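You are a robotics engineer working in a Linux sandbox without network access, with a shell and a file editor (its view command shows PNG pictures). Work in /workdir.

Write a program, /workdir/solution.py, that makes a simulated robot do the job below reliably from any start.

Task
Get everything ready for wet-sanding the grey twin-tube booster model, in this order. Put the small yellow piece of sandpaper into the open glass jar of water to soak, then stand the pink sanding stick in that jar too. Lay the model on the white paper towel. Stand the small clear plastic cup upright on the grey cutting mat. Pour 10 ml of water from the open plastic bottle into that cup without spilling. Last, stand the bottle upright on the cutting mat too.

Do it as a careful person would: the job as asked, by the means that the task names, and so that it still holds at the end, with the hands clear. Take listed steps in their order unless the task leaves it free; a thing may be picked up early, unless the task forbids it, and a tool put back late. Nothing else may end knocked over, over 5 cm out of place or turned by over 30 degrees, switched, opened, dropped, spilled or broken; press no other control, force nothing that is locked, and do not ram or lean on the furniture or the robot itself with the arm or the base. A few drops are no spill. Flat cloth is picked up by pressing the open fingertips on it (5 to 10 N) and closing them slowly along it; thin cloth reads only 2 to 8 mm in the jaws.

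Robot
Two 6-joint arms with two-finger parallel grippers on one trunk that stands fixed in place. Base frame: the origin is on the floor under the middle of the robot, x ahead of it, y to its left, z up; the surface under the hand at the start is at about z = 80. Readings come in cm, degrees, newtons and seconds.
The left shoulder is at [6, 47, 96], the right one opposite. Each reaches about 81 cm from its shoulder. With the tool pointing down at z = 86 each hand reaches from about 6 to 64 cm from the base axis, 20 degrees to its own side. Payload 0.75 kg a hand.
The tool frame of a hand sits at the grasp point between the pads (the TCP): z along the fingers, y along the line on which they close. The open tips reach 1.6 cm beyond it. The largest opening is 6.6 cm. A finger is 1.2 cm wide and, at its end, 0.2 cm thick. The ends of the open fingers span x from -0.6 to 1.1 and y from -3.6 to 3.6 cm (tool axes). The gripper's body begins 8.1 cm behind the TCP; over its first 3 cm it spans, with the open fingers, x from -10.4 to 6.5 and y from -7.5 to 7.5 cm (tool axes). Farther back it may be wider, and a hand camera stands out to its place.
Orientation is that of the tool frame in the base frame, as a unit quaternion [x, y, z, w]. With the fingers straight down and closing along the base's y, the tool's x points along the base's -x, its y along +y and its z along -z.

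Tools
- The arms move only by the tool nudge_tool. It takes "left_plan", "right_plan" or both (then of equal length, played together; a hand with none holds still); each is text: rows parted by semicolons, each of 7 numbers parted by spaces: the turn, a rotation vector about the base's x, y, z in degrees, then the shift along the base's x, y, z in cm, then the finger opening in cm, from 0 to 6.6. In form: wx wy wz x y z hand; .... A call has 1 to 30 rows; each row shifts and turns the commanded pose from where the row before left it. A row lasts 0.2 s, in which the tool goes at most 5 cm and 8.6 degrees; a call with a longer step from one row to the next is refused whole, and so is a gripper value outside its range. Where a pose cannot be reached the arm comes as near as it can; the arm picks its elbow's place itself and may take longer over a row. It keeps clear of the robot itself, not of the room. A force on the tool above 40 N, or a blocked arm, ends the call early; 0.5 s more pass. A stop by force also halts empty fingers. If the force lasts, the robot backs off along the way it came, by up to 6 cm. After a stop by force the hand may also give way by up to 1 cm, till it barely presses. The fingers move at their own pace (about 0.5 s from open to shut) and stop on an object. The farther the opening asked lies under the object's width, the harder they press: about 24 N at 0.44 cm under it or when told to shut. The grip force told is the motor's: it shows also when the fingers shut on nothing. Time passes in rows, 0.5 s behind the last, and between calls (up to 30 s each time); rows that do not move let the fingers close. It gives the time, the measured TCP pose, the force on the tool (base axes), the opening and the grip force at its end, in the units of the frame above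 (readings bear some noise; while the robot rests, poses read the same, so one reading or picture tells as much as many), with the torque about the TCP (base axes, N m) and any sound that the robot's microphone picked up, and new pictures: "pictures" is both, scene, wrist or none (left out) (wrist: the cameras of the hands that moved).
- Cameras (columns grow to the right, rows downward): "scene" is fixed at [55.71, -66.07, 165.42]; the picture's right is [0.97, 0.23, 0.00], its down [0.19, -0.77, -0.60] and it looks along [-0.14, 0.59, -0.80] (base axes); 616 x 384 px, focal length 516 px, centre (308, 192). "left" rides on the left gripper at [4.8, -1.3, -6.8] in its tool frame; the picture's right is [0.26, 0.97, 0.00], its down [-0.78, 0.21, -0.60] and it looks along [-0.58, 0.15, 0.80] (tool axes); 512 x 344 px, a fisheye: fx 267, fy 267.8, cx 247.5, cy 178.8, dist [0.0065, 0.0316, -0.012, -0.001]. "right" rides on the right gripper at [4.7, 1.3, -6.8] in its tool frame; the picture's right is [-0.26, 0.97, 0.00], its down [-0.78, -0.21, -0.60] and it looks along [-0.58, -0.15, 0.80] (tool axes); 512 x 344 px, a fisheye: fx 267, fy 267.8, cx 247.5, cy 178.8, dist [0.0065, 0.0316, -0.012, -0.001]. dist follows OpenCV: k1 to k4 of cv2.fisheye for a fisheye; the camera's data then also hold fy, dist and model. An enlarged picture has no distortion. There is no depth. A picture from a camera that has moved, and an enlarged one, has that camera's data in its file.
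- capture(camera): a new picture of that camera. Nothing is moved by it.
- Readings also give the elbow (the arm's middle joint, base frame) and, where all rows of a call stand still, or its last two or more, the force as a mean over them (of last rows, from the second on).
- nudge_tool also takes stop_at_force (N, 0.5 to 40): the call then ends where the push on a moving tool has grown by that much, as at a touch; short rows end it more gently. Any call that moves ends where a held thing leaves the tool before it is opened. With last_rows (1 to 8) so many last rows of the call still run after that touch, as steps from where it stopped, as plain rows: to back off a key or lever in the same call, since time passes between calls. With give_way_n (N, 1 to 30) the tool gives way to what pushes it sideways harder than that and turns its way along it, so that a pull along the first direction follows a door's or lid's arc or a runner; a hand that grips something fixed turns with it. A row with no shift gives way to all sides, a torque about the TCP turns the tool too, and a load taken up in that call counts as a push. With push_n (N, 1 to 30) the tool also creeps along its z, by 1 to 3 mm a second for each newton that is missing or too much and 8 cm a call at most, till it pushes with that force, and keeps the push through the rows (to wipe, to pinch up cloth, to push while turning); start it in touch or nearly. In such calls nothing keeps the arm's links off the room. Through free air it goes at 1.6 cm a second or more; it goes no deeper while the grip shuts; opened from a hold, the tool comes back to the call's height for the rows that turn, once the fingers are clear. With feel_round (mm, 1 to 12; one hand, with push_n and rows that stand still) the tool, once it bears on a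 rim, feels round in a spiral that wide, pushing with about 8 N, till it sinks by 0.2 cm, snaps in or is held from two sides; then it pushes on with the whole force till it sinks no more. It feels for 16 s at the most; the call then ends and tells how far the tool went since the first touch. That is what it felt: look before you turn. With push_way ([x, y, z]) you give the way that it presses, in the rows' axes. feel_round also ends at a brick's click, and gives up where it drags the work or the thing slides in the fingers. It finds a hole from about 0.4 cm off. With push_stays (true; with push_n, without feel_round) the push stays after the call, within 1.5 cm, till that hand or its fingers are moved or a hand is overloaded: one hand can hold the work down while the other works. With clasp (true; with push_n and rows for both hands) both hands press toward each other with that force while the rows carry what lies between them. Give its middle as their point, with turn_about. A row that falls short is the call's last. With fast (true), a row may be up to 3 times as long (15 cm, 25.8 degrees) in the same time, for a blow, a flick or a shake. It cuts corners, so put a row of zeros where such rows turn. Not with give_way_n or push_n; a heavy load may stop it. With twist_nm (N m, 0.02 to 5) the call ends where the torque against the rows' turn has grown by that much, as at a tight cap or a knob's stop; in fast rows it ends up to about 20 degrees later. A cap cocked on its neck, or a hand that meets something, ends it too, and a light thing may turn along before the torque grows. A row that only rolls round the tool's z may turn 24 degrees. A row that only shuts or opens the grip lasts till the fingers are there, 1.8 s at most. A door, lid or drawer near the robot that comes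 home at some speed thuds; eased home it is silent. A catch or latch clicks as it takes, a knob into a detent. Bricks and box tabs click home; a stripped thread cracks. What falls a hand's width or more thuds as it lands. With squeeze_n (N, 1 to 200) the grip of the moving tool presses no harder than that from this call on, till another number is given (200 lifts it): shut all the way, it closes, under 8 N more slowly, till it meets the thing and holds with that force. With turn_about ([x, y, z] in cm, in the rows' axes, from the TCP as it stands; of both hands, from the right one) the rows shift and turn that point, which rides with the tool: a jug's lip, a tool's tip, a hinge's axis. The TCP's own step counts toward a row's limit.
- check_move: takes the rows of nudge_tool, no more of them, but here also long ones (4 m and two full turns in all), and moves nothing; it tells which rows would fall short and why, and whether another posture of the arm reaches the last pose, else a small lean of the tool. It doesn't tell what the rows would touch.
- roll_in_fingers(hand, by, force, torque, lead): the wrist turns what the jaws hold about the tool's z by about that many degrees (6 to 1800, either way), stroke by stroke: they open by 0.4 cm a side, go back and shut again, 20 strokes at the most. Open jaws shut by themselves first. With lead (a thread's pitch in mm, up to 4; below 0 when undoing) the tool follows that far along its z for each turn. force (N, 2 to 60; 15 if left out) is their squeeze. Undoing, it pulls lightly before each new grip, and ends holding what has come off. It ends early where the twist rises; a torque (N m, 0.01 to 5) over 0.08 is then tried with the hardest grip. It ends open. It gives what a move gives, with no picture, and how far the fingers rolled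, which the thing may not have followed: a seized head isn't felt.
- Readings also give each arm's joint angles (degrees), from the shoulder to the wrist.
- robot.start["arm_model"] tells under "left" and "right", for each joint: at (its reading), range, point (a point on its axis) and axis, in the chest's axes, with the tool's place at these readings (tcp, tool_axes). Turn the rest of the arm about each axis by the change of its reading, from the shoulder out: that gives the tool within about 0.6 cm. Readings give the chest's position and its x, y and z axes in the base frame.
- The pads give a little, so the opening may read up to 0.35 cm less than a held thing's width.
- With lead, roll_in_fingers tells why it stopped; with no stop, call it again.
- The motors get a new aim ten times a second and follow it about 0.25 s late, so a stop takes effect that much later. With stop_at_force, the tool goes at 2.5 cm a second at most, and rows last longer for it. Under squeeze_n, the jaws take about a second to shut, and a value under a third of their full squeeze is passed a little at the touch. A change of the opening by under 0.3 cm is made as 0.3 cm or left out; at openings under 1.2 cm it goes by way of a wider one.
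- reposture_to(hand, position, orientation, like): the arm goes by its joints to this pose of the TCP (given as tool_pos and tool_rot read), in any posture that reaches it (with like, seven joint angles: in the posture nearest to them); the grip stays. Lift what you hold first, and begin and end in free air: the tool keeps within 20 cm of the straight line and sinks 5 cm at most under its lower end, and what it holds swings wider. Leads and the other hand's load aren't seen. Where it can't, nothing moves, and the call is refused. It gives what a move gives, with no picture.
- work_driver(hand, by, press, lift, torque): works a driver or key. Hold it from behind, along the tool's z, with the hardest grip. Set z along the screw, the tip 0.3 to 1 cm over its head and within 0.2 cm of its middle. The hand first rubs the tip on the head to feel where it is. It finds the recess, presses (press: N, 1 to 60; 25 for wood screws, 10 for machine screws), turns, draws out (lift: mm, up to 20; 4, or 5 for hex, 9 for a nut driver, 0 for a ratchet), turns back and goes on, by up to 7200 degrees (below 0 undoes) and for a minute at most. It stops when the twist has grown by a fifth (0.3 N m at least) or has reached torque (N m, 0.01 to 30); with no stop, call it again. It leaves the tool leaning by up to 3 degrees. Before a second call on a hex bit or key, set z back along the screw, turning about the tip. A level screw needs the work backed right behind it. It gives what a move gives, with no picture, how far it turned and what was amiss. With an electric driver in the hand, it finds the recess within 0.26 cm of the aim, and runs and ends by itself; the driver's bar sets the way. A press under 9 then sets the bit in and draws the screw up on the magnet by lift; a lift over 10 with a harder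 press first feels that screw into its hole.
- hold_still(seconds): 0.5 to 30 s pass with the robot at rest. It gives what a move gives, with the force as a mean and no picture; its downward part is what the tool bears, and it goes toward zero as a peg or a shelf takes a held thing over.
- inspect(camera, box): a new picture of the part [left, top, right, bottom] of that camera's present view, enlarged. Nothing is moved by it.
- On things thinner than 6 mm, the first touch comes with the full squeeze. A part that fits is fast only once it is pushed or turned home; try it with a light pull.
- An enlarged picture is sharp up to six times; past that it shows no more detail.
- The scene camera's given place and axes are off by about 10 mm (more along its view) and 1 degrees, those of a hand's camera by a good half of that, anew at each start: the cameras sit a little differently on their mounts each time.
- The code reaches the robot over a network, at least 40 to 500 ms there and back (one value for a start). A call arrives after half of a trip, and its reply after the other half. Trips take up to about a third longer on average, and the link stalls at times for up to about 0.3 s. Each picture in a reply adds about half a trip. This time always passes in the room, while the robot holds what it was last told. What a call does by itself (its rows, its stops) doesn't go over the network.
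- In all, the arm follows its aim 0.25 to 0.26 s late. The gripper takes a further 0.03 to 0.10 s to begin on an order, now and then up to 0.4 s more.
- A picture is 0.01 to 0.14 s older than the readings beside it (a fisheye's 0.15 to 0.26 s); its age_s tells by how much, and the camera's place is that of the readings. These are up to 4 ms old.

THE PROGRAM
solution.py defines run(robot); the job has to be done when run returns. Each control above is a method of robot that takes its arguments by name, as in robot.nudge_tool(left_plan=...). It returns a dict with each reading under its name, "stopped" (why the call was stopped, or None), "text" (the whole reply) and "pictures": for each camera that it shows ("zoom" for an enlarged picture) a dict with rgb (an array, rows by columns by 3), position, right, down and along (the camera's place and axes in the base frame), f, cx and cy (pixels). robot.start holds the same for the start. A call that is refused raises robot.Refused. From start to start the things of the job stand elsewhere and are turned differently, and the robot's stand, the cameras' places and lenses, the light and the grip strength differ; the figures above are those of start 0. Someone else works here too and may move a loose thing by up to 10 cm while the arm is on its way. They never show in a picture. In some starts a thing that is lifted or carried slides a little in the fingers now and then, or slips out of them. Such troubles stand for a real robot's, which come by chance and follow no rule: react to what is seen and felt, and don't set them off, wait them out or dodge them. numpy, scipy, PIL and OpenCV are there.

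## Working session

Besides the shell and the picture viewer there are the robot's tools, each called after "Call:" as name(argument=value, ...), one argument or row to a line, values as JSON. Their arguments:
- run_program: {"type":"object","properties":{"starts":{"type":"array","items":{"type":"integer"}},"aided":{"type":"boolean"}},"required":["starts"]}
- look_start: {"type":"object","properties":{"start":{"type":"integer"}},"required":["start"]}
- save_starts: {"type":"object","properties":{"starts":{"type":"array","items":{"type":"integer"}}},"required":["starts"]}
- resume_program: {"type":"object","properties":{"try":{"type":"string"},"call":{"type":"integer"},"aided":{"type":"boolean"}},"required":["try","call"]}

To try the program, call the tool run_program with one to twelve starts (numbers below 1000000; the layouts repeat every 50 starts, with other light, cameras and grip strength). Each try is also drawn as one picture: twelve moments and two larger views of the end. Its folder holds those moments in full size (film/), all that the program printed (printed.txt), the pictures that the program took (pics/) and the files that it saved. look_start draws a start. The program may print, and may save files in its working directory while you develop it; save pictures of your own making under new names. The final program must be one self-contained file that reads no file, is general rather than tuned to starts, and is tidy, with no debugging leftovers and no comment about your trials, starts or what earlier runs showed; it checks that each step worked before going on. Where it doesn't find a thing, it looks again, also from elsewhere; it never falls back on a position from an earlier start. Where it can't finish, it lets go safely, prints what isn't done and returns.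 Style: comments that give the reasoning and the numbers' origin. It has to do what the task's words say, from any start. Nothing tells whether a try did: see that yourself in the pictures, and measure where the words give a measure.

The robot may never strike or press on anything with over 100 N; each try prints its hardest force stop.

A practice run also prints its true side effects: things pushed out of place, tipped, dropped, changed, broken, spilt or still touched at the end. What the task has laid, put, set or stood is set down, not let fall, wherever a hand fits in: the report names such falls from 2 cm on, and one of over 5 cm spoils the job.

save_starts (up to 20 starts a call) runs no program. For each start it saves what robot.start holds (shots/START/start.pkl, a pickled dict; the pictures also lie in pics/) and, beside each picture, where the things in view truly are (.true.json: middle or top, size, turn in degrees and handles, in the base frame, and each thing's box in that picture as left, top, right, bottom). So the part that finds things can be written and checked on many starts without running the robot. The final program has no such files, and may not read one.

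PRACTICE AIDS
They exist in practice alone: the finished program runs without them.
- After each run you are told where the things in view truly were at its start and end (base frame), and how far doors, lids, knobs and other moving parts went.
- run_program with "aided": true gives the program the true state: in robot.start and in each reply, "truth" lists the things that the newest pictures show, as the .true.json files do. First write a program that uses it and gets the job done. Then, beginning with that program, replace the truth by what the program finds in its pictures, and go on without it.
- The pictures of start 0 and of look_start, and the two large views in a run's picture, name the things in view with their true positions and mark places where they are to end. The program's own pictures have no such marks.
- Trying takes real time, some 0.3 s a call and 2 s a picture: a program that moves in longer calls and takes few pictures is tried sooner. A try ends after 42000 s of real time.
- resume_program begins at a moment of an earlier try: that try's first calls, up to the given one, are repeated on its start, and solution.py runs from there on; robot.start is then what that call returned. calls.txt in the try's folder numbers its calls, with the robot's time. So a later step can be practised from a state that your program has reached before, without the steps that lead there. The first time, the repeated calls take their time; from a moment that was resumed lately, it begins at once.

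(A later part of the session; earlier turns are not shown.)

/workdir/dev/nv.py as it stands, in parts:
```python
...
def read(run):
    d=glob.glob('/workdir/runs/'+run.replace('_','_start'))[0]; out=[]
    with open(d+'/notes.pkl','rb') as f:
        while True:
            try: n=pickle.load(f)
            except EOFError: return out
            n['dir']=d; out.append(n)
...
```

```bash
cd /workdir; grep -v -E "inspect|# track|# survey" runs/035_start129/log.txt | awk '$1>=43 || /#|>>/' | sed -E 's/real [0-9]+ \+[0-9.]+ nudge_tool//' | cut -c1-175 | sed -n '1,130p'
```

```text
  >> calibrated on 4 + 6 pictures, to 0.27 px
43 95.7   right rows 16 pos [36.49, -23.47, 105.04] F [-7.6, -11.7, -4.9] w 6.60  
44 96.6   right rows 1 pos [36.51, -23.45, 105.03] F [-7.7, -10.6, -4.8] w 6.60  
    # closer name=sandpaper moved=[ 38.06 -21.26  80.  ]-123/1.05
    # step name=sandpaper mat=[ 71.83 -19.68  80.23]
46 104.4   right rows 17 pos [33.94, -28.32, 101.91] F [12.2, 4.3, 2.9] w 2.60  
47 105.3   right rows 1 pos [33.93, -28.33, 101.9] F [11.2, 5.7, 2.6] w 2.60  
    # own name=sandpaper thing=[ 38.21 -21.33  80.  ]-123 stayed=[ 38.21 -21.33  80.  ]-123/0.00
49 108.2   right rows 9 pos [34.03, -28.59, 89.37] F [1.2, -1.2, 5.0] w 2.60  
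50 109.0   right rows 1 pos [34.01, -28.59, 89.32] F [1.1, -1.8, 6.6] w 2.60  
    # own name=sandpaper thing=[ 38.21 -21.26  80.  ]-123 stayed=[ 38.29 -21.03  80.  ]-123/0.65
54 112.8   right rows 9 pos [35.44, -25.87, 85.87] F [-8.9, -6.1, 4.6] w 2.60  
55 113.6   right rows 1 pos [35.47, -25.82, 85.89] F [-8.0, -7.0, 4.5] w 2.60  
    # own name=sandpaper thing=[ 38.2 -21.3  80. ]-123 stayed=[ 38.39 -20.92  80.  ]-123/0.63
59 117.2   right rows 9 pos [36.37, -24.16, 83.58] F [-9.1, -6.4, 5.3] w 2.60  
60 118.0   right rows 1 pos [36.22, -24.26, 83.38] F [0.2, 2.7, 2.9] w 2.60  
61 120.3   right rows 8 pos [37.26, -22.89, 81.69] F [-8.9, -5.1, 10.0] w 2.62  
    # at name=sandpaper miss=[0.19 0.   0.19] thing=[ 38.22 -21.16  80.  ]-123
62 121.4   right rows 2 pos [37.36, -22.83, 81.69] F [-7.1, -5.0, 10.2] w 2.62  
63 123.3   right rows 2 pos [37.51, -22.62, 81.68] F [-2.5, -1.8, 11.2] w 2.33  
64 125.4   right rows 2 pos [37.49, -22.5, 81.7] F [-4.4, -5.4, 10.0] w 2.09  
65 127.2   right rows 2 pos [37.64, -22.47, 81.64] F [-2.4, -1.4, 11.9] w 1.47  
66 129.0   right rows 2 pos [37.69, -22.39, 81.63] F [-4.6, 0.6, 12.2] w 1.21  
67 134.9   right rows 2 pos [37.71, -22.4, 81.62] F [-2.5, -0.5, 9.5] w 0.33  
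    # width name=sandpaper width=0.33 side=right
68 139.3   right rows 19 pos [37.22, -22.89, 84.75] F [4.0, 0.2, -8.3] w 0.15  
69 140.2 real 299 +2.4 reposture_to    
70 141.1   right rows 1 pos [37.21, -22.91, 84.72] F [-1.2, -0.1, 4.9] w 0.15  
    # width name=sandpaper width=0.15 side=right
    # held name=sandpaper thing=[ 38.21 -21.16  82.72]-122 tool=[ 37.25 -22.7   84.91]
71 147.3   right rows 26 pos [38.76, -21.99, 96.69] F [-10.6, -6.3, -2.3] w 0.15  
72 153.2   right rows 26 pos [47.49, -23.32, 93.66] F [1.4, 0.1, 5.7] w 0.15  
73 154.1   right rows 1 pos [47.44, -23.37, 93.51] F [1.6, 0.3, 4.8] w 0.15  
    # width name=sandpaper width=0.15 side=right
    # held name=sandpaper thing=[ 47.82 -23.49  90.66]1 tool=[ 47.1  -23.47  93.41]
    # own name=jar thing=[ 45.58 -23.22  80.  ] stayed=[ 45.61 -23.37  80.  ]/0.32
77 155.9   right rows 1 pos [47.56, -23.31, 93.86] F [6.6, 3.2, -4.9] w 0.15  
78 156.8   right rows 1 pos [47.56, -23.25, 93.86] F [-12.1, -9.0, -0.9] w 0.15  
    # over name=sandpaper thing=[ 47.98 -23.36  91.01]0 tool=[ 47.23 -23.35  93.76] jar=[ 45.58 -23.22  80.  ] goal=[ 46.01 -23.22  84.68]
79 159.6   right rows 11 pos [45.45, -23.18, 87.37] F [1.6, 0.7, 6.2] w 0.15  
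    # in name=sandpaper miss=[-0.11 -0.12 -0.14]
80 161.7   right rows 4 pos [45.43, -23.14, 87.36] F [2.0, 3.3, 1.7] w 1.25  
81 163.8   right rows 7 pos [43.62, -23.14, 94.07] F [1.9, 1.1, -9.5] w 1.25  
82 166.4   right rows 6 pos [42.91, -21.97, 97.69] F [0.9, -0.1, 5.7] w 6.60  
83 167.2   right rows 1 pos [42.89, -21.96, 97.64] F [0.9, -1.2, 6.6] w 6.60  
    # paper thing=[ 45.58 -23.37  80.  ] sunk=True
  >> done: sandpaper into the jar
    # step name=sanding stick mat=[ 71.83 -19.68  80.23]
86 173.2   right rows 21 pos [34.21, -18.06, 102.29] F [9.5, 13.2, 2.7] w 3.61  
87 177.9   right rows 20 pos [25.74, -16.56, 102.1] F [5.5, 13.7, 2.8] w 3.61  
88 178.8   right rows 1 pos [25.71, -16.59, 102.01] F [5.5, 13.4, 2.3] w 3.61  
    # own name=sanding stick thing=[ 34.   -14.56  80.  ]15 stayed=[ 34.   -14.51  80.  ]15/0.58
92 181.7   right rows 5 pos [25.5, -16.4, 91.2] F [-0.1, 0.3, 6.6] w 3.61  
93 182.6   right rows 1 pos [25.49, -16.4, 91.13] F [0.8, 0.2, 7.0] w 3.61  
    # own name=sanding stick thing=[ 34.   -14.59  80.  ]15 stayed=[ 34.07 -14.52  80.  ]15/0.71
97 185.3   right rows 4 pos [27.42, -16.0, 86.92] F [-0.8, 0.3, 6.3] w 3.61  
98 186.2   right rows 1 pos [27.43, -16.02, 86.88] F [-1.6, -1.6, 5.8] w 3.61  
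    # own name=sanding stick thing=[ 34.03 -14.6   80.  ]15 stayed=[ 34.03 -14.53  80.  ]15/0.68
102 188.8   right rows 4 pos [28.68, -15.54, 84.34] F [-5.7, -9.4, 4.9] w 3.61  
103 189.7   right rows 1 pos [28.56, -15.41, 84.29] F [1.1, 1.0, 5.8] w 3.61  
104 190.5   right rows 1 pos [28.55, -15.74, 84.13] F [5.4, 12.1, -8.5] w 3.61  
105 191.4   right rows 1 pos [28.6, -15.61, 84.2] F [1.5, 1.9, -6.5] w 3.61  
106 192.8   right rows 4 pos [29.52, -15.32, 81.96] F [-6.0, -9.9, 6.4] w 3.59  
    # at name=sanding stick miss=[-0.05 -0.02 -0.03] thing=[ 34.02 -14.53  80.  ]15
107 195.5   right rows 6 pos [29.68, -15.21, 81.97] F [-5.5, -8.1, 3.5] w 1.61  
    # width name=sanding stick width=1.61 side=right
108 197.4   right rows 6 pos [29.61, -15.39, 85.92] F [1.8, 0.3, -11.1] w 1.61  
109 198.2   right rows 1 pos [29.6, -15.36, 85.97] F [0.8, 1.1, -11.2] w 1.61  
    # width name=sanding stick width=1.61 side=right
    # held name=sanding stick thing=[ 33.83 -14.68  83.94]15 tool=[ 29.56 -15.75  85.86]
    # gauge name=sanding stick thing=[ 33.83 -14.68  83.94]15 best=[0.07 0.36] before=0.68 moved=[ 33.89 -14.67  83.91]15/0.69
112 204.5   right rows 25 pos [37.98, -18.7, 98.85] F [-8.8, -11.4, -2.8] w 1.61  
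113 210.2   right rows 25 pos [47.14, -26.77, 100.31] F [-14.4, -12.5, -4.0] w 1.61  
114 211.1   right rows 1 pos [47.15, -26.77, 100.32] F [-14.6, -12.9, -3.3] w 1.61  
    # width name=sanding stick width=1.61 side=right
    # held name=sanding stick thing=[ 46.76 -26.83  95.38]110 tool=[ 46.75 -26.92 100.18]
    # gauge name=sanding stick thing=[ 46.76 -26.83  95.38]110 best=[-0.01 -0.06] before=0.68 moved=[ 46.76 -26.83  95.38]110/0.68
    # own name=jar thing=[ 45.58 -23.3   80.  ] stayed=[ 45.54 -23.26  80.  ]/0.44
120 213.5   right rows 1 pos [47.18, -26.62, 100.46] F [-4.0, -3.8, 1.0] w 1.61  
    # over name=sanding stick thing=[ 46.79 -26.69  95.51]110 tool=[ 46.78 -26.77 100.32] jar=[ 45.54 -23.26  80.  ] goal=[ 46.13 -24.87  86.88]
121 217.0   right rows 14 pos [46.44, -24.72, 91.77] F [3.2, 1.4, 7.2] w 1.61  
    # in name=sanding stick miss=[-0.06  0.02 -0.01]
122 218.7   right rows 4 pos [46.4, -24.63, 91.55] F [2.1, 0.8, 5.3] w 3.61  
123 220.7   right rows 7 pos [44.8, -20.35, 96.69] F [-13.2, -17.4, -3.1] w 3.61  
    # stick moved=[ 46.3  -25.14  86.32]112/0.62 best=[291.84  39.3 ]
  >> done: sanding stick into the jar
    # step name=model mat=[ 71.83 -19.68  80.23]
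126 227.6   right rows 28 pos [51.35, -18.89, 98.44] F [-9.4, -6.4, -0.4] w 3.89  
127 233.7   right rows 27 pos [60.21, -18.76, 101.69] F [-10.2, -3.6, 0.5] w 3.89  
128 234.6   right rows 1 pos [60.21, -18.76, 101.69] F [-9.9, -3.7, -0.3] w 3.89  
    # own name=model thing=[ 64.93 -15.27  80.2 ]54 stayed=[ 64.9  -15.27  80.2 ]54/0.77
132 238.0   right rows 5 pos [59.88, -18.67, 90.81] F [2.2, 0.8, 4.9] w 3.89  
133 238.8   right rows 1 pos [59.87, -18.67, 90.76] F [1.3, 0.3, 5.8] w 3.89  
    # own name=model thing=[ 64.9  -15.27  80.2 ]55 stayed=[ 64.86 -15.3   80.2 ]54/0.66
137 242.1   right rows 4 pos [61.17, -17.02, 86.85] F [-18.5, -9.1, 2.2] w 3.89  
138 242.9   right rows 1 pos [61.2, -17.0, 86.86] F [-17.9, -8.9, 1.8] w 3.89  
    # own name=model thing=[ 64.94 -15.29  80.2 ]55 stayed=[ 64.9  -15.37  80.2 ]54/0.66
142 246.4   right rows 4 pos [62.16, -15.7, 84.4] F [-14.6, -7.6, 4.5] w 3.89  
143 247.9   right rows 4 pos [62.77, -14.61, 82.26] F [-21.7, -11.1, 3.9] w 3.89  
    # at name=model miss=[-0.14  0.04 -0.06] thing=[ 64.91 -15.37  80.2 ]54
144 250.6   right rows 6 pos [62.95, -14.55, 82.28] F [-19.1, -9.4, 2.2] w 2.95  
    # width name=model width=2.95 side=right
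145 252.2   right rows 5 pos [62.88, -14.69, 86.41] F [1.3, -0.1, -8.8] w 2.95  
146 253.1   right rows 1 pos [62.91, -14.68, 86.52] F [1.4, 1.1, -9.3] w 2.95  
    # width name=model width=2.95 side=right
    # held name=model thing=[ 64.85 -15.5   84.44]54 tool=[ 62.65 -14.71  86.49]
147 258.4   right rows 22 pos [52.7, -28.78, 97.79] F [19.3, 5.1, -1.9] w 2.95  
148 263.4   right rows 21 pos [43.38, -42.93, 85.96] F [-0.5, 0.5, 5.5] w 2.95  
149 264.3   right rows 1 pos [43.35, -42.96, 85.85] F [-5.3, 0.3, 3.1] w 2.95  
    # width name=model width=2.95 side=right
    # held name=model thing=[ 45.49 -41.95  84.05]93 tool=[ 43.27 -42.71  86.1 ]
    # own name=paper towel thing=[ 45.79 -41.96  80.  ]94 stayed=[ 45.64 -41.95  80.  ]93/0.33
153 267.0   right rows 3 pos [43.76, -43.06, 84.01] F [-12.2, 2.1, 3.9] w 2.95  
154 268.8   right rows 6 pos [43.77, -43.08, 81.83] F [3.0, -0.5, 7.7] w 2.95  
    # down name=model miss=[ 0.15 -0.08 -0.06]
155 270.9   right rows 4 pos [43.76, -43.07, 81.83] F [0.8, 0.2, 0.6] w 3.85  
156 273.0   right rows 7 pos [43.96, -46.58, 87.82] F [0.5, 0.9, -9.1] w 3.85  
157 279.9   right rows 30 pos [18.32, -33.01, 116.23] F [6.2, 1.7, 7.3] w 3.85  
  >> done: model onto the towel
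    # step name=cup mat=[ 71.83 -19.68  80.23]
160 286.6   right rows 17 pos [39.07, -4.16, 102.19] F [-9.2, -17.4, -4.0] w 6.45  
161 287.5   right rows 1 pos [39.09, -4.13, 102.2] F [-8.8, -16.6, -4.1] w 6.45  
    # own name=cup thing=[43.72 -4.5  80.  ] stayed=[43.8  -4.43 80.  ]/0.78
165 290.4   right rows 4 pos [39.08, -4.16, 92.42] F [0.3, 1.6, 5.5] w 6.45  
166 291.3   right rows 1 pos [39.06, -4.18, 92.36] F [1.7, 2.1, 5.5] w 6.45  
    # own name=cup thing=[43.71 -4.5  80.  ] stayed=[43.79 -4.47 80.  ]/0.79
170 294.0   right rows 4 pos [41.39, -3.97, 88.74] F [-9.3, -14.5, 2.5] w 6.45  
171 294.9   right rows 1 pos [41.45, -3.96, 88.73] F [-7.8, -11.5, 2.1] w 6.45  
    # own name=cup thing=[43.69 -4.47 80.  ] stayed=[43.8  -4.47 80.  ]/0.73
175 297.6   right rows 4 pos [42.85, -4.05, 86.08] F [-10.2, -14.8, 2.7] w 6.45  
```

```bash
cd /workdir; grep -v -E "inspect|# track|# survey|# level" runs/035_start129/log.txt | sed -n '/step name=cup/,$p' | sed -E 's/real [0-9]+ \+[0-9.]+ nudge_tool//' | cut -c1-175 | awk '/# dip/{n++} n<2||n>21' | sed -n '12,150p'; cd dev; python3 - <<'E'
from nv import *
for n in read('035_129'):
    if n['tag'] in('at','held','over','in','down','step'):
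        T=n['truth']; print(n['tag'],n['call'],n.get('name'),[(k[-6:],T[k]['centre'],T[k].get('tilt')) for k in T if k in('rinse jar','water cup','water bottle')])
E
```

```text
176 299.0   right rows 4 pos [44.14, -3.98, 83.83] F [-10.4, -13.7, 2.5] w 6.45  
    # at name=cup miss=[ 0.01  0.09 -0.11] thing=[43.76 -4.46 80.  ]
177 302.5   right rows 6 pos [44.22, -3.96, 83.85] F [-9.0, -11.5, 2.8] w 4.05  
    # width name=cup width=4.05 side=right
178 304.7   right rows 5 pos [43.94, -4.25, 87.84] F [1.5, 1.3, -9.9] w 4.00  
179 305.5   right rows 1 pos [43.95, -4.23, 87.89] F [2.7, 1.6, -8.9] w 4.00  
    # width name=cup width=4.00 side=right
    # held name=cup thing=[43.43 -4.74 84.03] tool=[43.79 -4.59 87.7 ]
180 311.1   right rows 24 pos [58.87, -6.39, 87.92] F [-21.3, -16.7, -0.6] w 4.00  
181 311.9   right rows 1 pos [58.87, -6.37, 87.93] F [-21.3, -14.9, -0.2] w 4.00  
    # width name=cup width=4.00 side=right
    # held name=cup thing=[58.42 -6.83 84.1 ] tool=[58.64 -6.53 87.78]
184 313.8   right rows 3 pos [59.01, -6.3, 85.86] F [2.5, 2.2, 4.8] w 4.00  
185 315.5   right rows 5 pos [59.12, -6.18, 83.97] F [5.3, 4.2, 7.3] w 4.03  
    # down name=cup miss=[ 0.17  0.08 -0.09]
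186 317.5   right rows 4 pos [59.12, -6.18, 83.94] F [-2.4, -1.7, -0.5] w 6.40  
187 319.6   right rows 7 pos [56.22, -8.43, 89.99] F [19.5, 15.2, -4.0] w 6.40  
188 325.1   right rows 23 pos [18.23, -32.94, 116.23] F [3.8, 5.9, 6.8] w 6.40  
  >> done: cup onto the mat
    # step name=bottle mat=[ 71.83 -19.68  80.23]
191 333.5   left rows 28 pos [32.53, 15.47, 101.83] F [-1.9, 14.8, -0.2] w 6.60  
192 334.4   left rows 1 pos [32.54, 15.38, 101.78] F [-1.5, 15.0, -0.4] w 6.60  
    # own name=bottle thing=[41.35 18.78 80.  ] stayed=[41.35 18.78 80.  ]/0.00
194 336.4   left rows 5 pos [32.57, 15.18, 89.2] F [1.5, -5.6, 5.0] w 6.60  
195 337.2   left rows 1 pos [32.57, 15.2, 89.16] F [0.2, -4.8, 4.8] w 6.60  
    # own name=bottle thing=[41.35 18.78 80.  ] stayed=[41.35 18.41 80.  ]/0.76
199 339.5   left rows 4 pos [36.88, 16.71, 88.1] F [-5.0, 12.0, 5.2] w 6.60  
200 340.4   left rows 1 pos [36.92, 16.69, 88.1] F [-5.5, 11.3, 6.1] w 6.60  
    # own name=bottle thing=[41.38 18.83 80.  ] stayed=[41.5  18.45 80.  ]/0.74
204 342.7   left rows 4 pos [39.63, 17.62, 87.56] F [-6.6, 12.9, 6.1] w 6.60  
205 344.1   left rows 4 pos [41.97, 18.49, 87.06] F [-8.2, 12.0, 6.4] w 6.60  
    # at name=bottle miss=[ 0.01 -0.05  0.01] thing=[41.54 18.47 80.  ]
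206 346.2   left rows 6 pos [42.12, 18.4, 87.07] F [-6.5, 11.0, 7.1] w 5.37  
    # width name=bottle width=5.37 side=left
207 347.9   left rows 5 pos [41.86, 18.55, 90.53] F [7.5, -12.4, -10.8] w 5.37  
208 348.7   left rows 1 pos [41.85, 18.57, 90.54] F [7.2, -11.3, -10.9] w 5.37  
    # width name=bottle width=5.37 side=left
    # held name=bottle thing=[41.17 18.71 83.46] tool=[41.77 18.65 90.75]
    # gauge name=bottle thing=[41.17 18.71 83.46] best=[0.09 0.  ] before=0.77 moved=[41.17 18.71 83.55]/0.87
211 354.9   left rows 25 pos [61.7, 0.96, 90.79] F [-20.3, 14.7, 3.3] w 5.37  
212 360.5   right rows 21 pos [55.16, -15.45, 98.74] F [28.4, 13.1, 3.6] w 6.40  
213 361.3   left rows 1 pos [61.82, 0.93, 90.8] F [-13.2, 8.1, 2.7] w 5.37  
    # width name=bottle width=5.37 side=left
    # held name=bottle thing=[61.39  1.37 83.66] tool=[61.72  0.85 90.95]
    # gauge name=bottle thing=[61.39  1.37 83.66] best=[ 0.09 -0.39] before=0.78 moved=[61.39  1.37 83.75]/1.21
    # own name=cup thing=[58.71 -6.63 80.2 ] stayed=[58.72 -6.62 80.2 ]/0.84
221 369.1   left rows 24 pos [61.9, 0.64, 89.8] F [-15.8, 13.0, 7.1] w 5.37  
222 374.6   left rows 24 pos [61.91, 0.56, 89.27] F [-12.0, 13.0, 6.4] w 5.39  
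    # ring thing=[63.3   5.91 84.6 ] moved=[63.3   5.82 84.6 ]/0.87 best=[-0.   -0.09] miss=0.19 tilt=46.54
224 377.5   left rows 10 pos [61.96, 0.52, 89.4] F [-4.3, 4.6, 3.2] w 5.39  
    # dip peak=50.00 gain=0.52 poured=0.52
226 378.8   left rows 2 pos [61.98, 1.07, 88.8] F [4.6, -4.1, -0.5] w 5.39  
    # ring thing=[63.35  6.52 84.34] moved=[63.44  6.61 84.34]/0.88 best=[0.09 0.09] miss=0.22 tilt=48.75
228 381.7   left rows 10 pos [61.99, 1.28, 88.57] F [0.2, -1.9, 0.6] w 5.39  
    # dip peak=84.48 gain=0.12 poured=0.21
    # ring thing=[64.64  9.31 85.04] moved=[64.64  9.4  85.04]/0.82 best=[-0.    0.09] miss=0.11 tilt=81.00
304 460.5   left rows 10 pos [62.66, 2.37, 85.73] F [-5.0, 4.7, 3.4] w 5.39  
    # dip peak=85.54 gain=0.10 poured=0.31
306 461.6   left rows 1 pos [62.57, 2.24, 85.96] F [-10.2, 12.8, 5.4] w 5.39  
    # ring thing=[64.56  9.29 85.44] moved=[64.56  9.29 85.44]/0.79 best=[-0. -0.] miss=0.11 tilt=82.75
308 464.5   left rows 10 pos [62.57, 2.23, 86.02] F [-5.1, 6.0, 3.3] w 5.39  
    # dip peak=86.58 gain=1.73 poured=2.03
    # ring thing=[64.59  9.27 85.54] moved=[64.59  9.18 85.54]/0.80 best=[-0.   -0.09] miss=0.21 tilt=83.08
311 467.7   left rows 10 pos [62.56, 2.21, 85.95] F [-4.8, 6.1, 2.3] w 5.39  
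    # dip peak=86.74 gain=2.25 poured=4.28
    # ring thing=[64.58  9.16 85.48] moved=[64.58  9.16 85.48]/0.78 best=[-0. -0.] miss=0.23 tilt=83.16
314 470.9   left rows 10 pos [62.55, 2.19, 85.91] F [0.9, -0.9, 1.1] w 5.39  
    # dip peak=86.78 gain=1.23 poured=5.50
    # ring thing=[64.57  9.14 85.41] moved=[64.57  9.14 85.41]/0.79 best=[-0. -0.] miss=0.25 tilt=82.94
317 474.0   left rows 10 pos [62.55, 2.22, 85.84] F [-9.2, 11.0, 3.4] w 5.39  
    # dip peak=87.08 gain=1.99 poured=7.49
    # ring thing=[64.57  9.17 85.39] moved=[64.57  9.17 85.39]/0.77 best=[-0. -0.] miss=0.22 tilt=83.32
320 477.2   left rows 10 pos [62.57, 2.19, 85.88] F [0.5, -1.4, 0.2] w 5.39  
    # dip peak=87.00 gain=1.01 poured=8.50
    # ring thing=[64.61  9.13 85.41] moved=[64.61  9.13 85.41]/0.77 best=[-0. -0.] miss=0.25 tilt=83.18
323 480.3   left rows 10 pos [62.56, 2.26, 85.79] F [-4.1, 3.7, 0.8] w 5.39  
    # dip peak=87.00 gain=0.87 poured=9.37
325 485.2   left rows 20 pos [61.82, 0.52, 90.27] F [17.0, -15.5, -13.6] w 5.37  
326 489.9   left rows 20 pos [61.92, 0.89, 91.44] F [22.6, -16.7, -10.5] w 5.37  
  >> poured 9.4 ml
327 494.8   right rows 21 pos [18.57, -33.08, 116.21] F [3.0, 6.0, 7.8] w 6.40  
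328 497.7   left rows 11 pos [63.72, -0.61, 91.21] F [-17.2, 14.4, 7.1] w 5.37  
329 498.5   left rows 1 pos [63.73, -0.63, 91.23] F [-17.0, 12.7, 6.3] w 5.37  
    # width name=bottle width=5.37 side=left
    # held name=bottle thing=[63.35 -0.15 84.14] tool=[63.67 -0.63 91.34]
    # gauge name=bottle thing=[63.35 -0.15 84.14] best=[0. 0.] before=0.89 moved=[63.35 -0.15 84.14]/0.89
333 500.7   left rows 3 pos [63.69, -0.72, 89.21] F [-17.5, 12.6, 7.1] w 5.37  
334 502.4   left rows 5 pos [63.72, -0.78, 87.33] F [-16.6, 13.2, 9.6] w 5.37  
    # down name=bottle miss=[-0.02 -0.12  0.03]
335 504.1   left rows 4 pos [63.85, -0.78, 87.49] F [-17.8, 13.7, 8.5] w 6.58  
336 507.3   left rows 13 pos [58.04, 2.59, 89.34] F [16.2, -14.7, -8.4] w 6.58  
337 514.2   left rows 30 pos [18.2, 32.95, 116.36] F [2.4, -6.5, 8.6] w 6.58  
  >> done: 10 ml into the cup, bottle onto the mat
step 45 sandpaper [('se jar', [46.0, -23.5, 83.7], 0), ('er cup', [44.1, -4.6, 81.9], 0), ('bottle', [41.9, 18.5, 88.1], 0)]
at 61 sandpaper [('se jar', [46.0, -23.5, 83.7], 0), ('er cup', [44.1, -4.6, 81.9], 0), ('bottle', [41.9, 18.5, 88.1], 0)]
held 70 sandpaper [('se jar', [46.0, -23.5, 83.7], 0), ('er cup', [44.1, -4.6, 81.9], 0), ('bottle', [41.9, 18.5, 88.1], 0)]
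held 73 sandpaper [('se jar', [46.0, -23.5, 83.7], 0), ('er cup', [44.1, -4.6, 81.9], 0), ('bottle', [41.9, 18.5, 88.1], 0)]
over 78 sandpaper [('se jar', [46.0, -23.5, 83.7], 0), ('er cup', [44.1, -4.6, 81.9], 0), ('bottle', [41.9, 18.5, 88.1], 0)]
in 79 sandpaper [('se jar', [46.0, -23.5, 83.7], 0), ('er cup', [44.1, -4.6, 81.9], 0), ('bottle', [41.9, 18.5, 88.1], 0)]
step 85 sanding stick [('se jar', [46.0, -23.5, 83.7], 0), ('er cup', [44.1, -4.6, 81.9], 0), ('bottle', [41.9, 18.5, 88.1], 0)]
at 106 sanding stick [('se jar', [46.0, -23.5, 83.7], 0), ('er cup', [44.1, -4.6, 81.9], 0), ('bottle', [41.9, 18.5, 88.1], 0)]
held 109 sanding stick [('se jar', [46.0, -23.5, 83.7], 0), ('er cup', [44.1, -4.6, 81.9], 0), ('bottle', [41.9, 18.5, 88.1], 0)]
held 114 sanding stick [('se jar', [46.0, -23.5, 83.7], 0), ('er cup', [44.1, -4.6, 81.9], 0), ('bottle', [41.9, 18.5, 88.1], 0)]
over 120 sanding stick [('se jar', [46.0, -23.5, 83.7], 0), ('er cup', [44.1, -4.6, 81.9], 0), ('bottle', [41.9, 18.5, 88.1], 0)]
in 121 sanding stick [('se jar', [46.0, -23.5, 83.7], 0), ('er cup', [44.1, -4.6, 81.9], 0), ('bottle', [41.9, 18.5, 88.1], 0)]
step 125 model [('se jar', [46.0, -23.5, 83.7], 0), ('er cup', [44.1, -4.6, 81.9], 0), ('bottle', [41.9, 18.5, 88.1], 0)]
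at 143 model [('se jar', [46.0, -23.5, 83.7], 0), ('er cup', [44.1, -4.6, 81.9], 0), ('bottle', [41.9, 18.5, 88.1], 0)]
held 146 model [('se jar', [46.0, -23.5, 83.7], 0), ('er cup', [44.1, -4.6, 81.9], 0), ('bottle', [41.9, 18.5, 88.1], 0)]
held 149 model [('se jar', [46.0, -23.5, 83.7], 0), ('er cup', [44.1, -4.6, 81.9], 0), ('bottle', [41.9, 18.5, 88.1], 0)]
down 154 model [('se jar', [46.0, -23.5, 83.7], 0), ('er cup', [44.1, -4.6, 81.9], 0), ('bottle', [41.9, 18.5, 88.1], 0)]
step 159 cup [('se jar', [46.0, -23.5, 83.7], 0), ('er cup', [44.1, -4.6, 81.9], 0), ('bottle', [41.9, 18.5, 88.1], 0)]
at 176 cup [('se jar', [46.0, -23.5, 83.7], 0), ('er cup', [44.1, -4.6, 81.9], 0), ('bottle', [41.9, 18.5, 88.1], 0)]
held 179 cup [('se jar', [46.0, -23.5, 83.7], 0), ('er cup', [43.8, -4.8, 85.9], 1), ('bottle', [41.9, 18.5, 88.1], 0)]
held 181 cup [('se jar', [46.0, -23.5, 83.7], 0), ('er cup', [58.7, -7.0, 86.0], 0), ('bottle', [41.9, 18.5, 88.1], 0)]
down 185 cup [('se jar', [46.0, -23.5, 83.7], 0), ('er cup', [59.0, -6.8, 82.1], 0), ('bottle', [41.9, 18.5, 88.1], 0)]
step 189 bottle [('se jar', [46.0, -23.5, 83.7], 0), ('er cup', [59.1, -6.8, 82.1], 0), ('bottle', [41.9, 18.5, 88.1], 0)]
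at 205 bottle [('se jar', [46.0, -23.5, 83.7], 0), ('er cup', [59.1, -6.8, 82.1], 0), ('bottle', [41.9, 18.5, 88.1], 0)]
held 208 bottle [('se jar', [46.0, -23.5, 83.7], 0), ('er cup', [59.1, -6.8, 82.1], 0), ('bottle', [41.7, 18.5, 91.6], 1)]
held 213 bottle [('se jar', [46.0, -23.5, 83.7], 0), ('er cup', [59.1, -6.8, 82.1], 0), ('bottle', [61.8, 1.1, 91.9], 1)]
held 329 bottle [('se jar', [46.0, -23.5, 83.7], 0), ('er cup', [59.1, -6.8, 82.1], 0), ('bottle', [63.7, -0.4, 92.2], 1)]
down 334 bottle [('se jar', [46.0, -23.5, 83.7], 0), ('er cup', [59.1, -6.8, 82.1], 0), ('bottle', [63.6, -0.6, 88.4], 0)]
```

View /workdir/runs/035_start129/film.png

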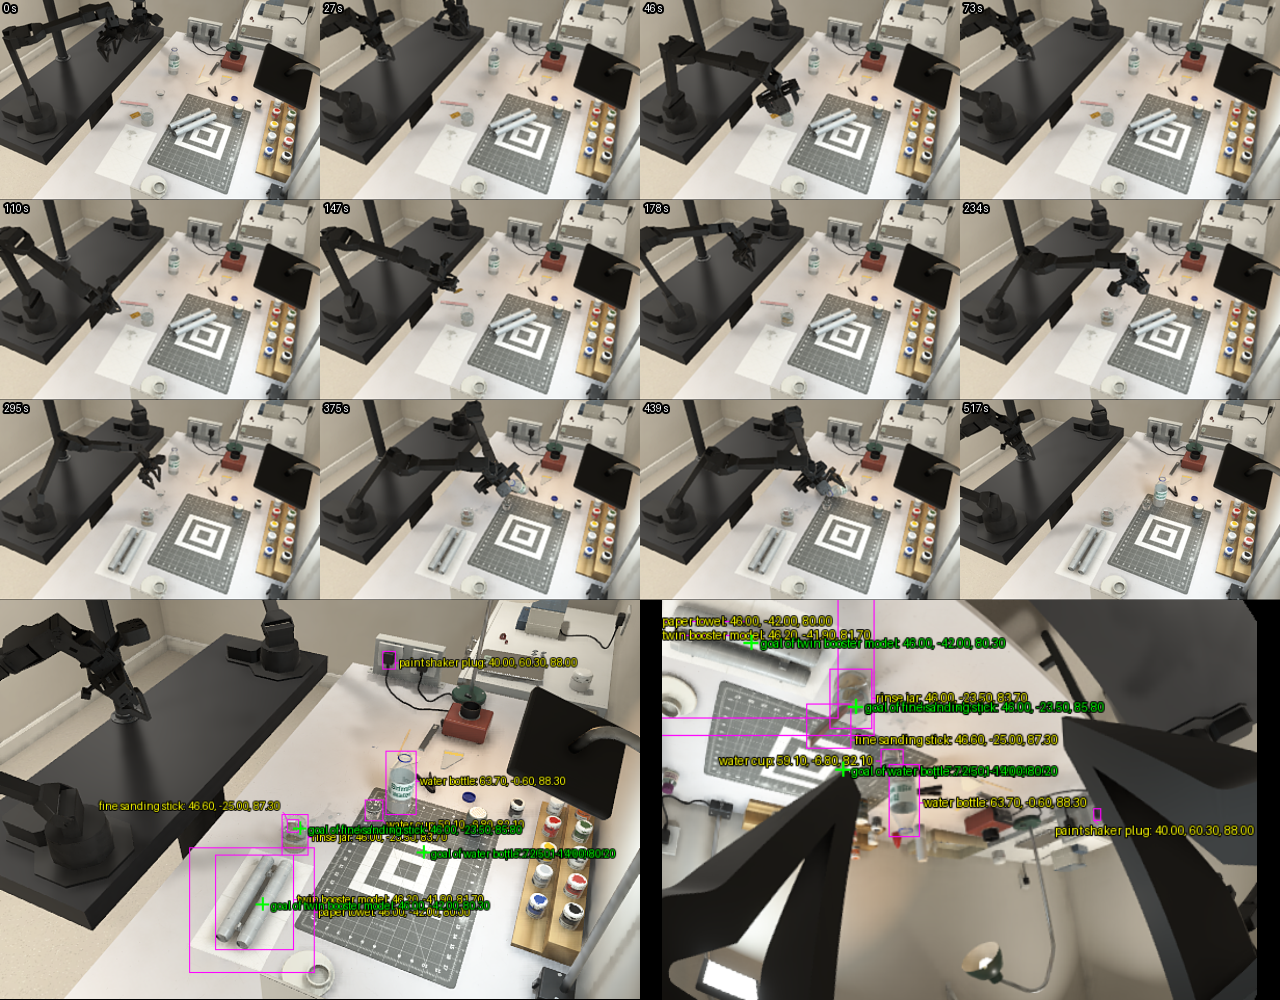

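```bash
cd /workdir; printf 'def run(robot):\n    robot.hold_still(seconds=1)\n' > solution.py
```

```text
(no output)
```

Call:
resume_program(
  try="035_start129",
  call=159,
)

```text
start 129: the program ran to its end; ended at 283 s after 1 calls; force stops 0; side effects: none; picture: runs/036_start129/film.png
truly, at the start (base frame, cm): curled sandpaper middle [38.5, -21.5, 80.2], its own corners [[38.5, -18.6, 80.0], [35.8, -22.6, 80.0], [38.6, -24.4, 80.0], [41.2, -20.4, 80.0]], 100% lying open; rinse jar middle [46.0, -23.5, 83.7], turned -160.0 degrees; fine sanding stick middle [34.4, -14.7, 80.4], turned 15.0 degrees; twin booster model middle [65.3, -15.3, 81.8], turned -126.0 degrees; paper towel middle [46.0, -42.0, 80.0], its own corners [[37.4, -28.5, 80.3], [39.1, -56.4, 80.1], [54.6, -55.5, 80.0], [52.9, -27.6, 80.3]], 100% lying open; water cup middle [44.1, -4.6, 81.9], turned -40.0 degrees; cutting mat top [72.5, -14.0, 80.2], turned -90.0 degrees; water bottle middle [41.9, 18.5, 88.1], turned 99.0 degrees; unpainted model wing middle [60.0, 17.5, 80.2], turned -95.0 degrees; stirring stick middle [56.5, 27.0, 80.1], turned -87.0 degrees
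truly, at the end (base frame, cm): curled sandpaper middle [46.2, -23.5, 80.7], its own corners [[44.2, -25.4, 80.4], [48.7, -23.9, 80.4], [48.2, -22.3, 80.6], [43.7, -22.3, 80.4]], 86% lying open; rinse jar middle [46.0, -23.5, 83.7], turned -160.0 degrees; fine sanding stick middle [46.6, -25.0, 87.3], turned 110.0 degrees; twin booster model middle [46.2, -41.9, 81.7], turned -86.0 degrees; paper towel middle [46.0, -42.0, 80.0], its own corners [[37.4, -28.5, 80.4], [39.1, -56.4, 80.1], [54.6, -55.5, 80.0], [52.9, -27.6, 80.3]], 100% lying open; water cup middle [44.1, -4.6, 81.9], turned -40.0 degrees; cutting mat top [72.5, -14.0, 80.2], turned -90.0 degrees; water bottle middle [41.9, 18.5, 88.1], turned 99.0 degrees; paint shaker plug middle [40.0, 60.3, 88.0], turned 0.0 degrees
truly, parts that move: black clamp handle turns from 0 (shut) to 40 (open) degrees: -0 at the start, -0 to -0 on the way, -0 at the end; shaker jar holder turns from -50 (shut) to 50 (open) degrees: 0 at the start, 0 to 0 on the way, 0 at the end
```

Call:
resume_program(
  try="035_start129",
  call=220,
)

```text
start 129: the program ran to its end; ended at 365 s after 1 calls; force stops 0; side effects: water bottle is still touched; picture: runs/037_start129/film.png
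truly, at the start (base frame, cm): curled sandpaper middle [38.5, -21.5, 80.2], its own corners [[38.5, -18.6, 80.0], [35.8, -22.6, 80.0], [38.6, -24.4, 80.0], [41.2, -20.4, 80.0]], 100% lying open; rinse jar middle [46.0, -23.5, 83.7], turned -160.0 degrees; fine sanding stick middle [34.4, -14.7, 80.4], turned 15.0 degrees; twin booster model middle [65.3, -15.3, 81.8], turned -126.0 degrees; paper towel middle [46.0, -42.0, 80.0], its own corners [[37.4, -28.5, 80.3], [39.1, -56.4, 80.1], [54.6, -55.5, 80.0], [52.9, -27.6, 80.3]], 100% lying open; water cup middle [44.1, -4.6, 81.9], turned -40.0 degrees; cutting mat top [72.5, -14.0, 80.2], turned -90.0 degrees; water bottle middle [41.9, 18.5, 88.1], turned 99.0 degrees; unpainted model wing middle [60.0, 17.5, 80.2], turned -95.0 degrees; stirring stick middle [56.5, 27.0, 80.1], turned -87.0 degrees
truly, at the end (base frame, cm): rinse jar middle [46.0, -23.5, 83.7], turned -160.0 degrees; fine sanding stick middle [46.6, -25.0, 87.3], turned 110.0 degrees; twin booster model middle [46.2, -41.9, 81.7], turned -86.0 degrees; paper towel middle [46.0, -42.0, 80.0], its own corners [[37.4, -28.5, 80.4], [39.1, -56.4, 80.1], [54.6, -55.5, 80.0], [52.9, -27.6, 80.3]], 100% lying open; water cup middle [59.1, -6.8, 82.1], turned -3.0 degrees; cutting mat top [72.5, -14.0, 80.2], turned -90.0 degrees; water bottle middle [61.8, 1.1, 91.8], turned 45.0 degrees; black clamp handle middle [67.5, 10.5, 80.7], turned to -0.0 degrees (shut 0.0, open 40.0); spring clamp middle [68.7, 11.7, 80.6], turned -52.0 degrees; unpainted model wing middle [60.0, 17.5, 80.2], turned -95.0 degrees; primer jar lid middle [82.8, -1.4, 85.3], turned -73.0 degrees; bottle cap middle [79.1, 10.3, 80.5], turned -90.0 degrees; primer jar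 middle [82.8, -1.4, 83.0], turned -73.0 degrees; cutting mat middle [72.2, -19.9, 80.1], turned -90.0 degrees; primed model wing middle [71.5, 24.0, 80.2], turned -82.0 degrees; stirring stick middle [56.5, 27.0, 80.1], turned -87.0 degrees
truly, parts that move: black clamp handle turns from 0 (shut) to 40 (open) degrees: -0 at the start, -0 to -0 on the way, -0 at the end; shaker switch turns from -13 (shut) to 13 (open) degrees: -13 at the start, -13 to -13 on the way, -13 at the end
```

```bash
cd /workdir; cat solution.py | head -30; ls runs | tail -20; wc -l src/*.py; cat dev/wrapper.py
```

```text
def run(robot):
    robot.hold_still(seconds=1)
032_start80
032_start81
032_start84
033_start69
034_start122
034_start128
035_start101
035_start102
035_start104
035_start105
035_start108
035_start113
035_start117
035_start119
035_start127
035_start129
035_start132
035_start133
036_start129
037_start129
   234 src/a_head.py
   122 src/b_mat.py
   260 src/c_arm.py
   140 src/d_sight.py
   131 src/e_things.py
   232 src/f_bench.py
   233 src/g_plan.py
   208 src/h_look.py
   147 src/i_pour.py
   313 src/j_job.py
  2020 total
import sys; sys.path.insert(0,'/workdir/dev')
import core, harness
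def run(robot):
    core.run(harness.spy(robot))
```

```bash
cd /workdir; cat src/i_pour.py
```

```text
# ---------------------------------------------------------------- pouring

DOSE = 10.0       # ml
SAFE_TILT = 50.0  # even a bottle that is full to its shoulder holds its water up to here
REST_BELOW = 3.5  # between dips the bottle rests this many degrees short of pouring


class Pour:
    """Doses water from the held bottle in short dips, while the other hand's camera reads the level in the cup.

    A reading comes over a second late, which at up to 10 ml a second is too late to stop a running stream by.
    """

    def __init__(self, lookout, planner):
        self.lookout, self.planner, self.bench, self.things = lookout, planner, lookout.bench, lookout.things
        self.arm = self.watcher = self.toward = self.twist = None
        self.tilt, self.peak = 0.0, SAFE_TILT  # of the bottle at rest, and in the next dip
        self.before, self.poured = None, 0.0   # ml in the cup at first, and added since
        self.blind = []                        # bearings from which the water did not show

    @property
    def lacking(self):
        """The millilitres still to be poured. Less than a small dip brings counts as none."""
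        return DOSE - self.poured if DOSE - self.poured > 0.7 else 0.0

    @property
    def cup(self):
        return self.things[CUP.name]

    def postures(self, tilts):
        return self.arm.solve(pouring(self.cup, self.toward, self.twist, tilts) @ self.arm.hold)

    def tilt_to(self, tilt, pace):
        path = self.postures(np.linspace(self.tilt, tilt, int(abs(tilt - self.tilt) / 2) + 2))
        if np.isnan(path).any():
            raise Trouble("the bottle cannot be tilted as planned")
        self.tilt = tilt
        self.arm.follow(path, pace)

    def take_places(self, arm):
        """The bottle goes beside the cup, and the camera where it sees into the cup past the bottle's neck."""
        def cost(bearing):
            return (np.maximum(np.abs(wrap(bearing - self.toward)) - 95, 0) / 20
                    + sum(1.5 * (np.abs(wrap(bearing - blind)) < 25) for blind in self.blind))

        self.arm, self.watcher = arm, self.bench.other(arm)
        (self.toward, self.twist), worth = self.planner.pour_goal(arm, arm.hold, arm.q)
        if worth < IMPOSSIBLE:
            raise Trouble("there is no way to tilt the bottle over the cup")
        self.bench.travel(arm, self.postures(0.0), lowest=0, upright=True, pace=0.7)
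        shoulder = pouring(self.cup, self.toward, self.twist, np.array([70, 85])).place(circle(2.2, 12, 6))
        wanted = np.vstack([self.cup.pose.place(np.vstack([circle(0, 2, 6), circle(2.6, 3.8, 12)])), *shoulder])
        # From over 45 degrees off the vertical the cup's front wall begins to hide the water's far edge.
        posture = self.bench.viewpoint(self.watcher, wanted, 25, cost, self.postures(np.arange(0, 97, 12)))
        if posture is None:
            raise Trouble("the free hand's camera cannot see into the cup")
        self.watcher.opening = WIDE_OPEN
        self.bench.travel(self.watcher, posture)

    def cup_view(self):
        views = self.bench.close_ups(self.cup.middle, 4.5, [self.watcher])
        if not views:
            raise Trouble("the cup is out of the camera's view")
        return views[0]

    def measure(self, view):
        """Read how much is poured by now, and return how much of it is new.

        While neither cup nor camera moves, their errors drop out of the differences.
        """
        level, content, clear = cup_content(view, self.cup)
        note("level", views=[view], thing=self.cup, level=level, content=content, clear=clear, tilt=self.tilt)
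        before = content if self.before is None else self.before
        gain = content - before - self.poured
        if clear < 0.5 or gain < -2.5:
            self.blind.append(azimuth(view.pose.p - self.cup.pose.p))
            raise Trouble("the water's edge in the cup does not show clearly")
        self.things[CUP.name] = replace(self.cup, outline=cup_outline(level))
        self.before, self.poured = before, content - before
        return gain

    def true_tilt(self):
        return np.degrees(np.arccos(self.arm.load.pose.R[2, 2]))

    def aim_lip(self, tilt):
        """Tilt the bottle, and trim it till its blue ring shows that the lip is where it should be."""
        for attempt in range(TRIES):
            if attempt or not 0 <= tilt - self.tilt < 2:  # a small step is left to the dip
                self.tilt_to(tilt, 0.5)
            bottle = self.arm.load
            views = self.bench.close_ups(bottle.pose.p + 13 * bottle.pose.R[:, 2], 7, [self.watcher])

            def place(x, y):
                return flat_pose(x, y, 0) @ bottle.pose

            shift, sure = fit_outline(views, BOTTLE.outline, place, combinations(*[np.arange(-4, 4.1, 0.4)] * 2).T,
                                      (1, 1), (0.3, 0.15))
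            if sure > 0.35:
                self.arm.held = bottle.at(self.arm.pose.inverse() @ bottle.pose.shifted([*shift, 0]))
            planned = pouring(self.cup, self.toward, self.twist, self.tilt)
            miss = norm((self.arm.load.pose.place(RING[None]) - planned.place(RING[None]))[0, :2])
            note("ring", views=views, thing=bottle, moved=(self.arm.load, sure), best=shift, miss=miss, tilt=self.true_tilt())
            if miss < 0.6:
                return
        raise Trouble("the bottle's lip does not stay over the cup")

    def dip(self, tilt):
        """Dip the bottle to a tilt for 0.4 s, by the hand's roll alone, which has the least friction of all joints.

        Then a second passes: while the water in the cup is rippled, it reads a millilitre low.
        """
        arm = self.arm
        roll = (tilt - self.true_tilt()) / (arm.pose.R[:, 2] @ np.cross(UP, heading(self.toward)))
        aim = arm.aim.copy()
        aim[5] = arm.read_q[5] + roll + arm.leads(arm.q)[int(roll > 0), 5] - arm.extra_lead[int(roll > 0), 5]
        arm.send(arm.aim + np.outer([0.5, 1, 1, 0.5] + [0] * 6, aim - arm.aim))

    def run(self):
        held, view = self.arm.held, self.cup_view()
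        self.things[CUP.name] = self.lookout.refine(self.cup, [view], (0.25, 0.12, 0.07))[0]
        self.measure(view)
        come = 0.0
        self.peak = max(self.peak - 6, SAFE_TILT)  # taken up anew, the bottle may sit a few degrees differently
        try:
            while self.lacking:
                if self.peak > 100:
                    raise Trouble("no more water comes from the bottle")
                # A dip brings more from a deeper rest, so that stays as it is once water has come.
                self.aim_lip(self.peak - REST_BELOW if come < 1 else self.tilt)
                self.dip(self.peak)
                gain = self.measure(self.cup_view())
                come += gain
                note("dip", peak=self.peak, gain=gain, poured=self.poured)
                if come < 1:
                    # The fill is unknown, so feel for it, in strides that lower the lip by 0.13 cm against the
                    # middle of the water's surface. The first dip that pours then brings 4 ml at the most.
                    self.peak += np.interp(self.peak, (60, 75, 87), (2.2, 1.3, 1.0)) * np.clip(self.lacking / 8, 0.3, 1)
                else:
                    # Each 12 ml that have left put off the flow by a degree; a degree more adds 3 ml to a dip.
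                    wanted = np.clip(self.lacking / 2, 0.5, 1.8)
                    self.peak += gain / 12 + np.clip((wanted - gain) / 3, -0.6, 0.35)
        finally:
            self.tilt_to(0, 0.8)
            self.arm.held = held
        print(f"poured {self.poured:.1f} ml")
```

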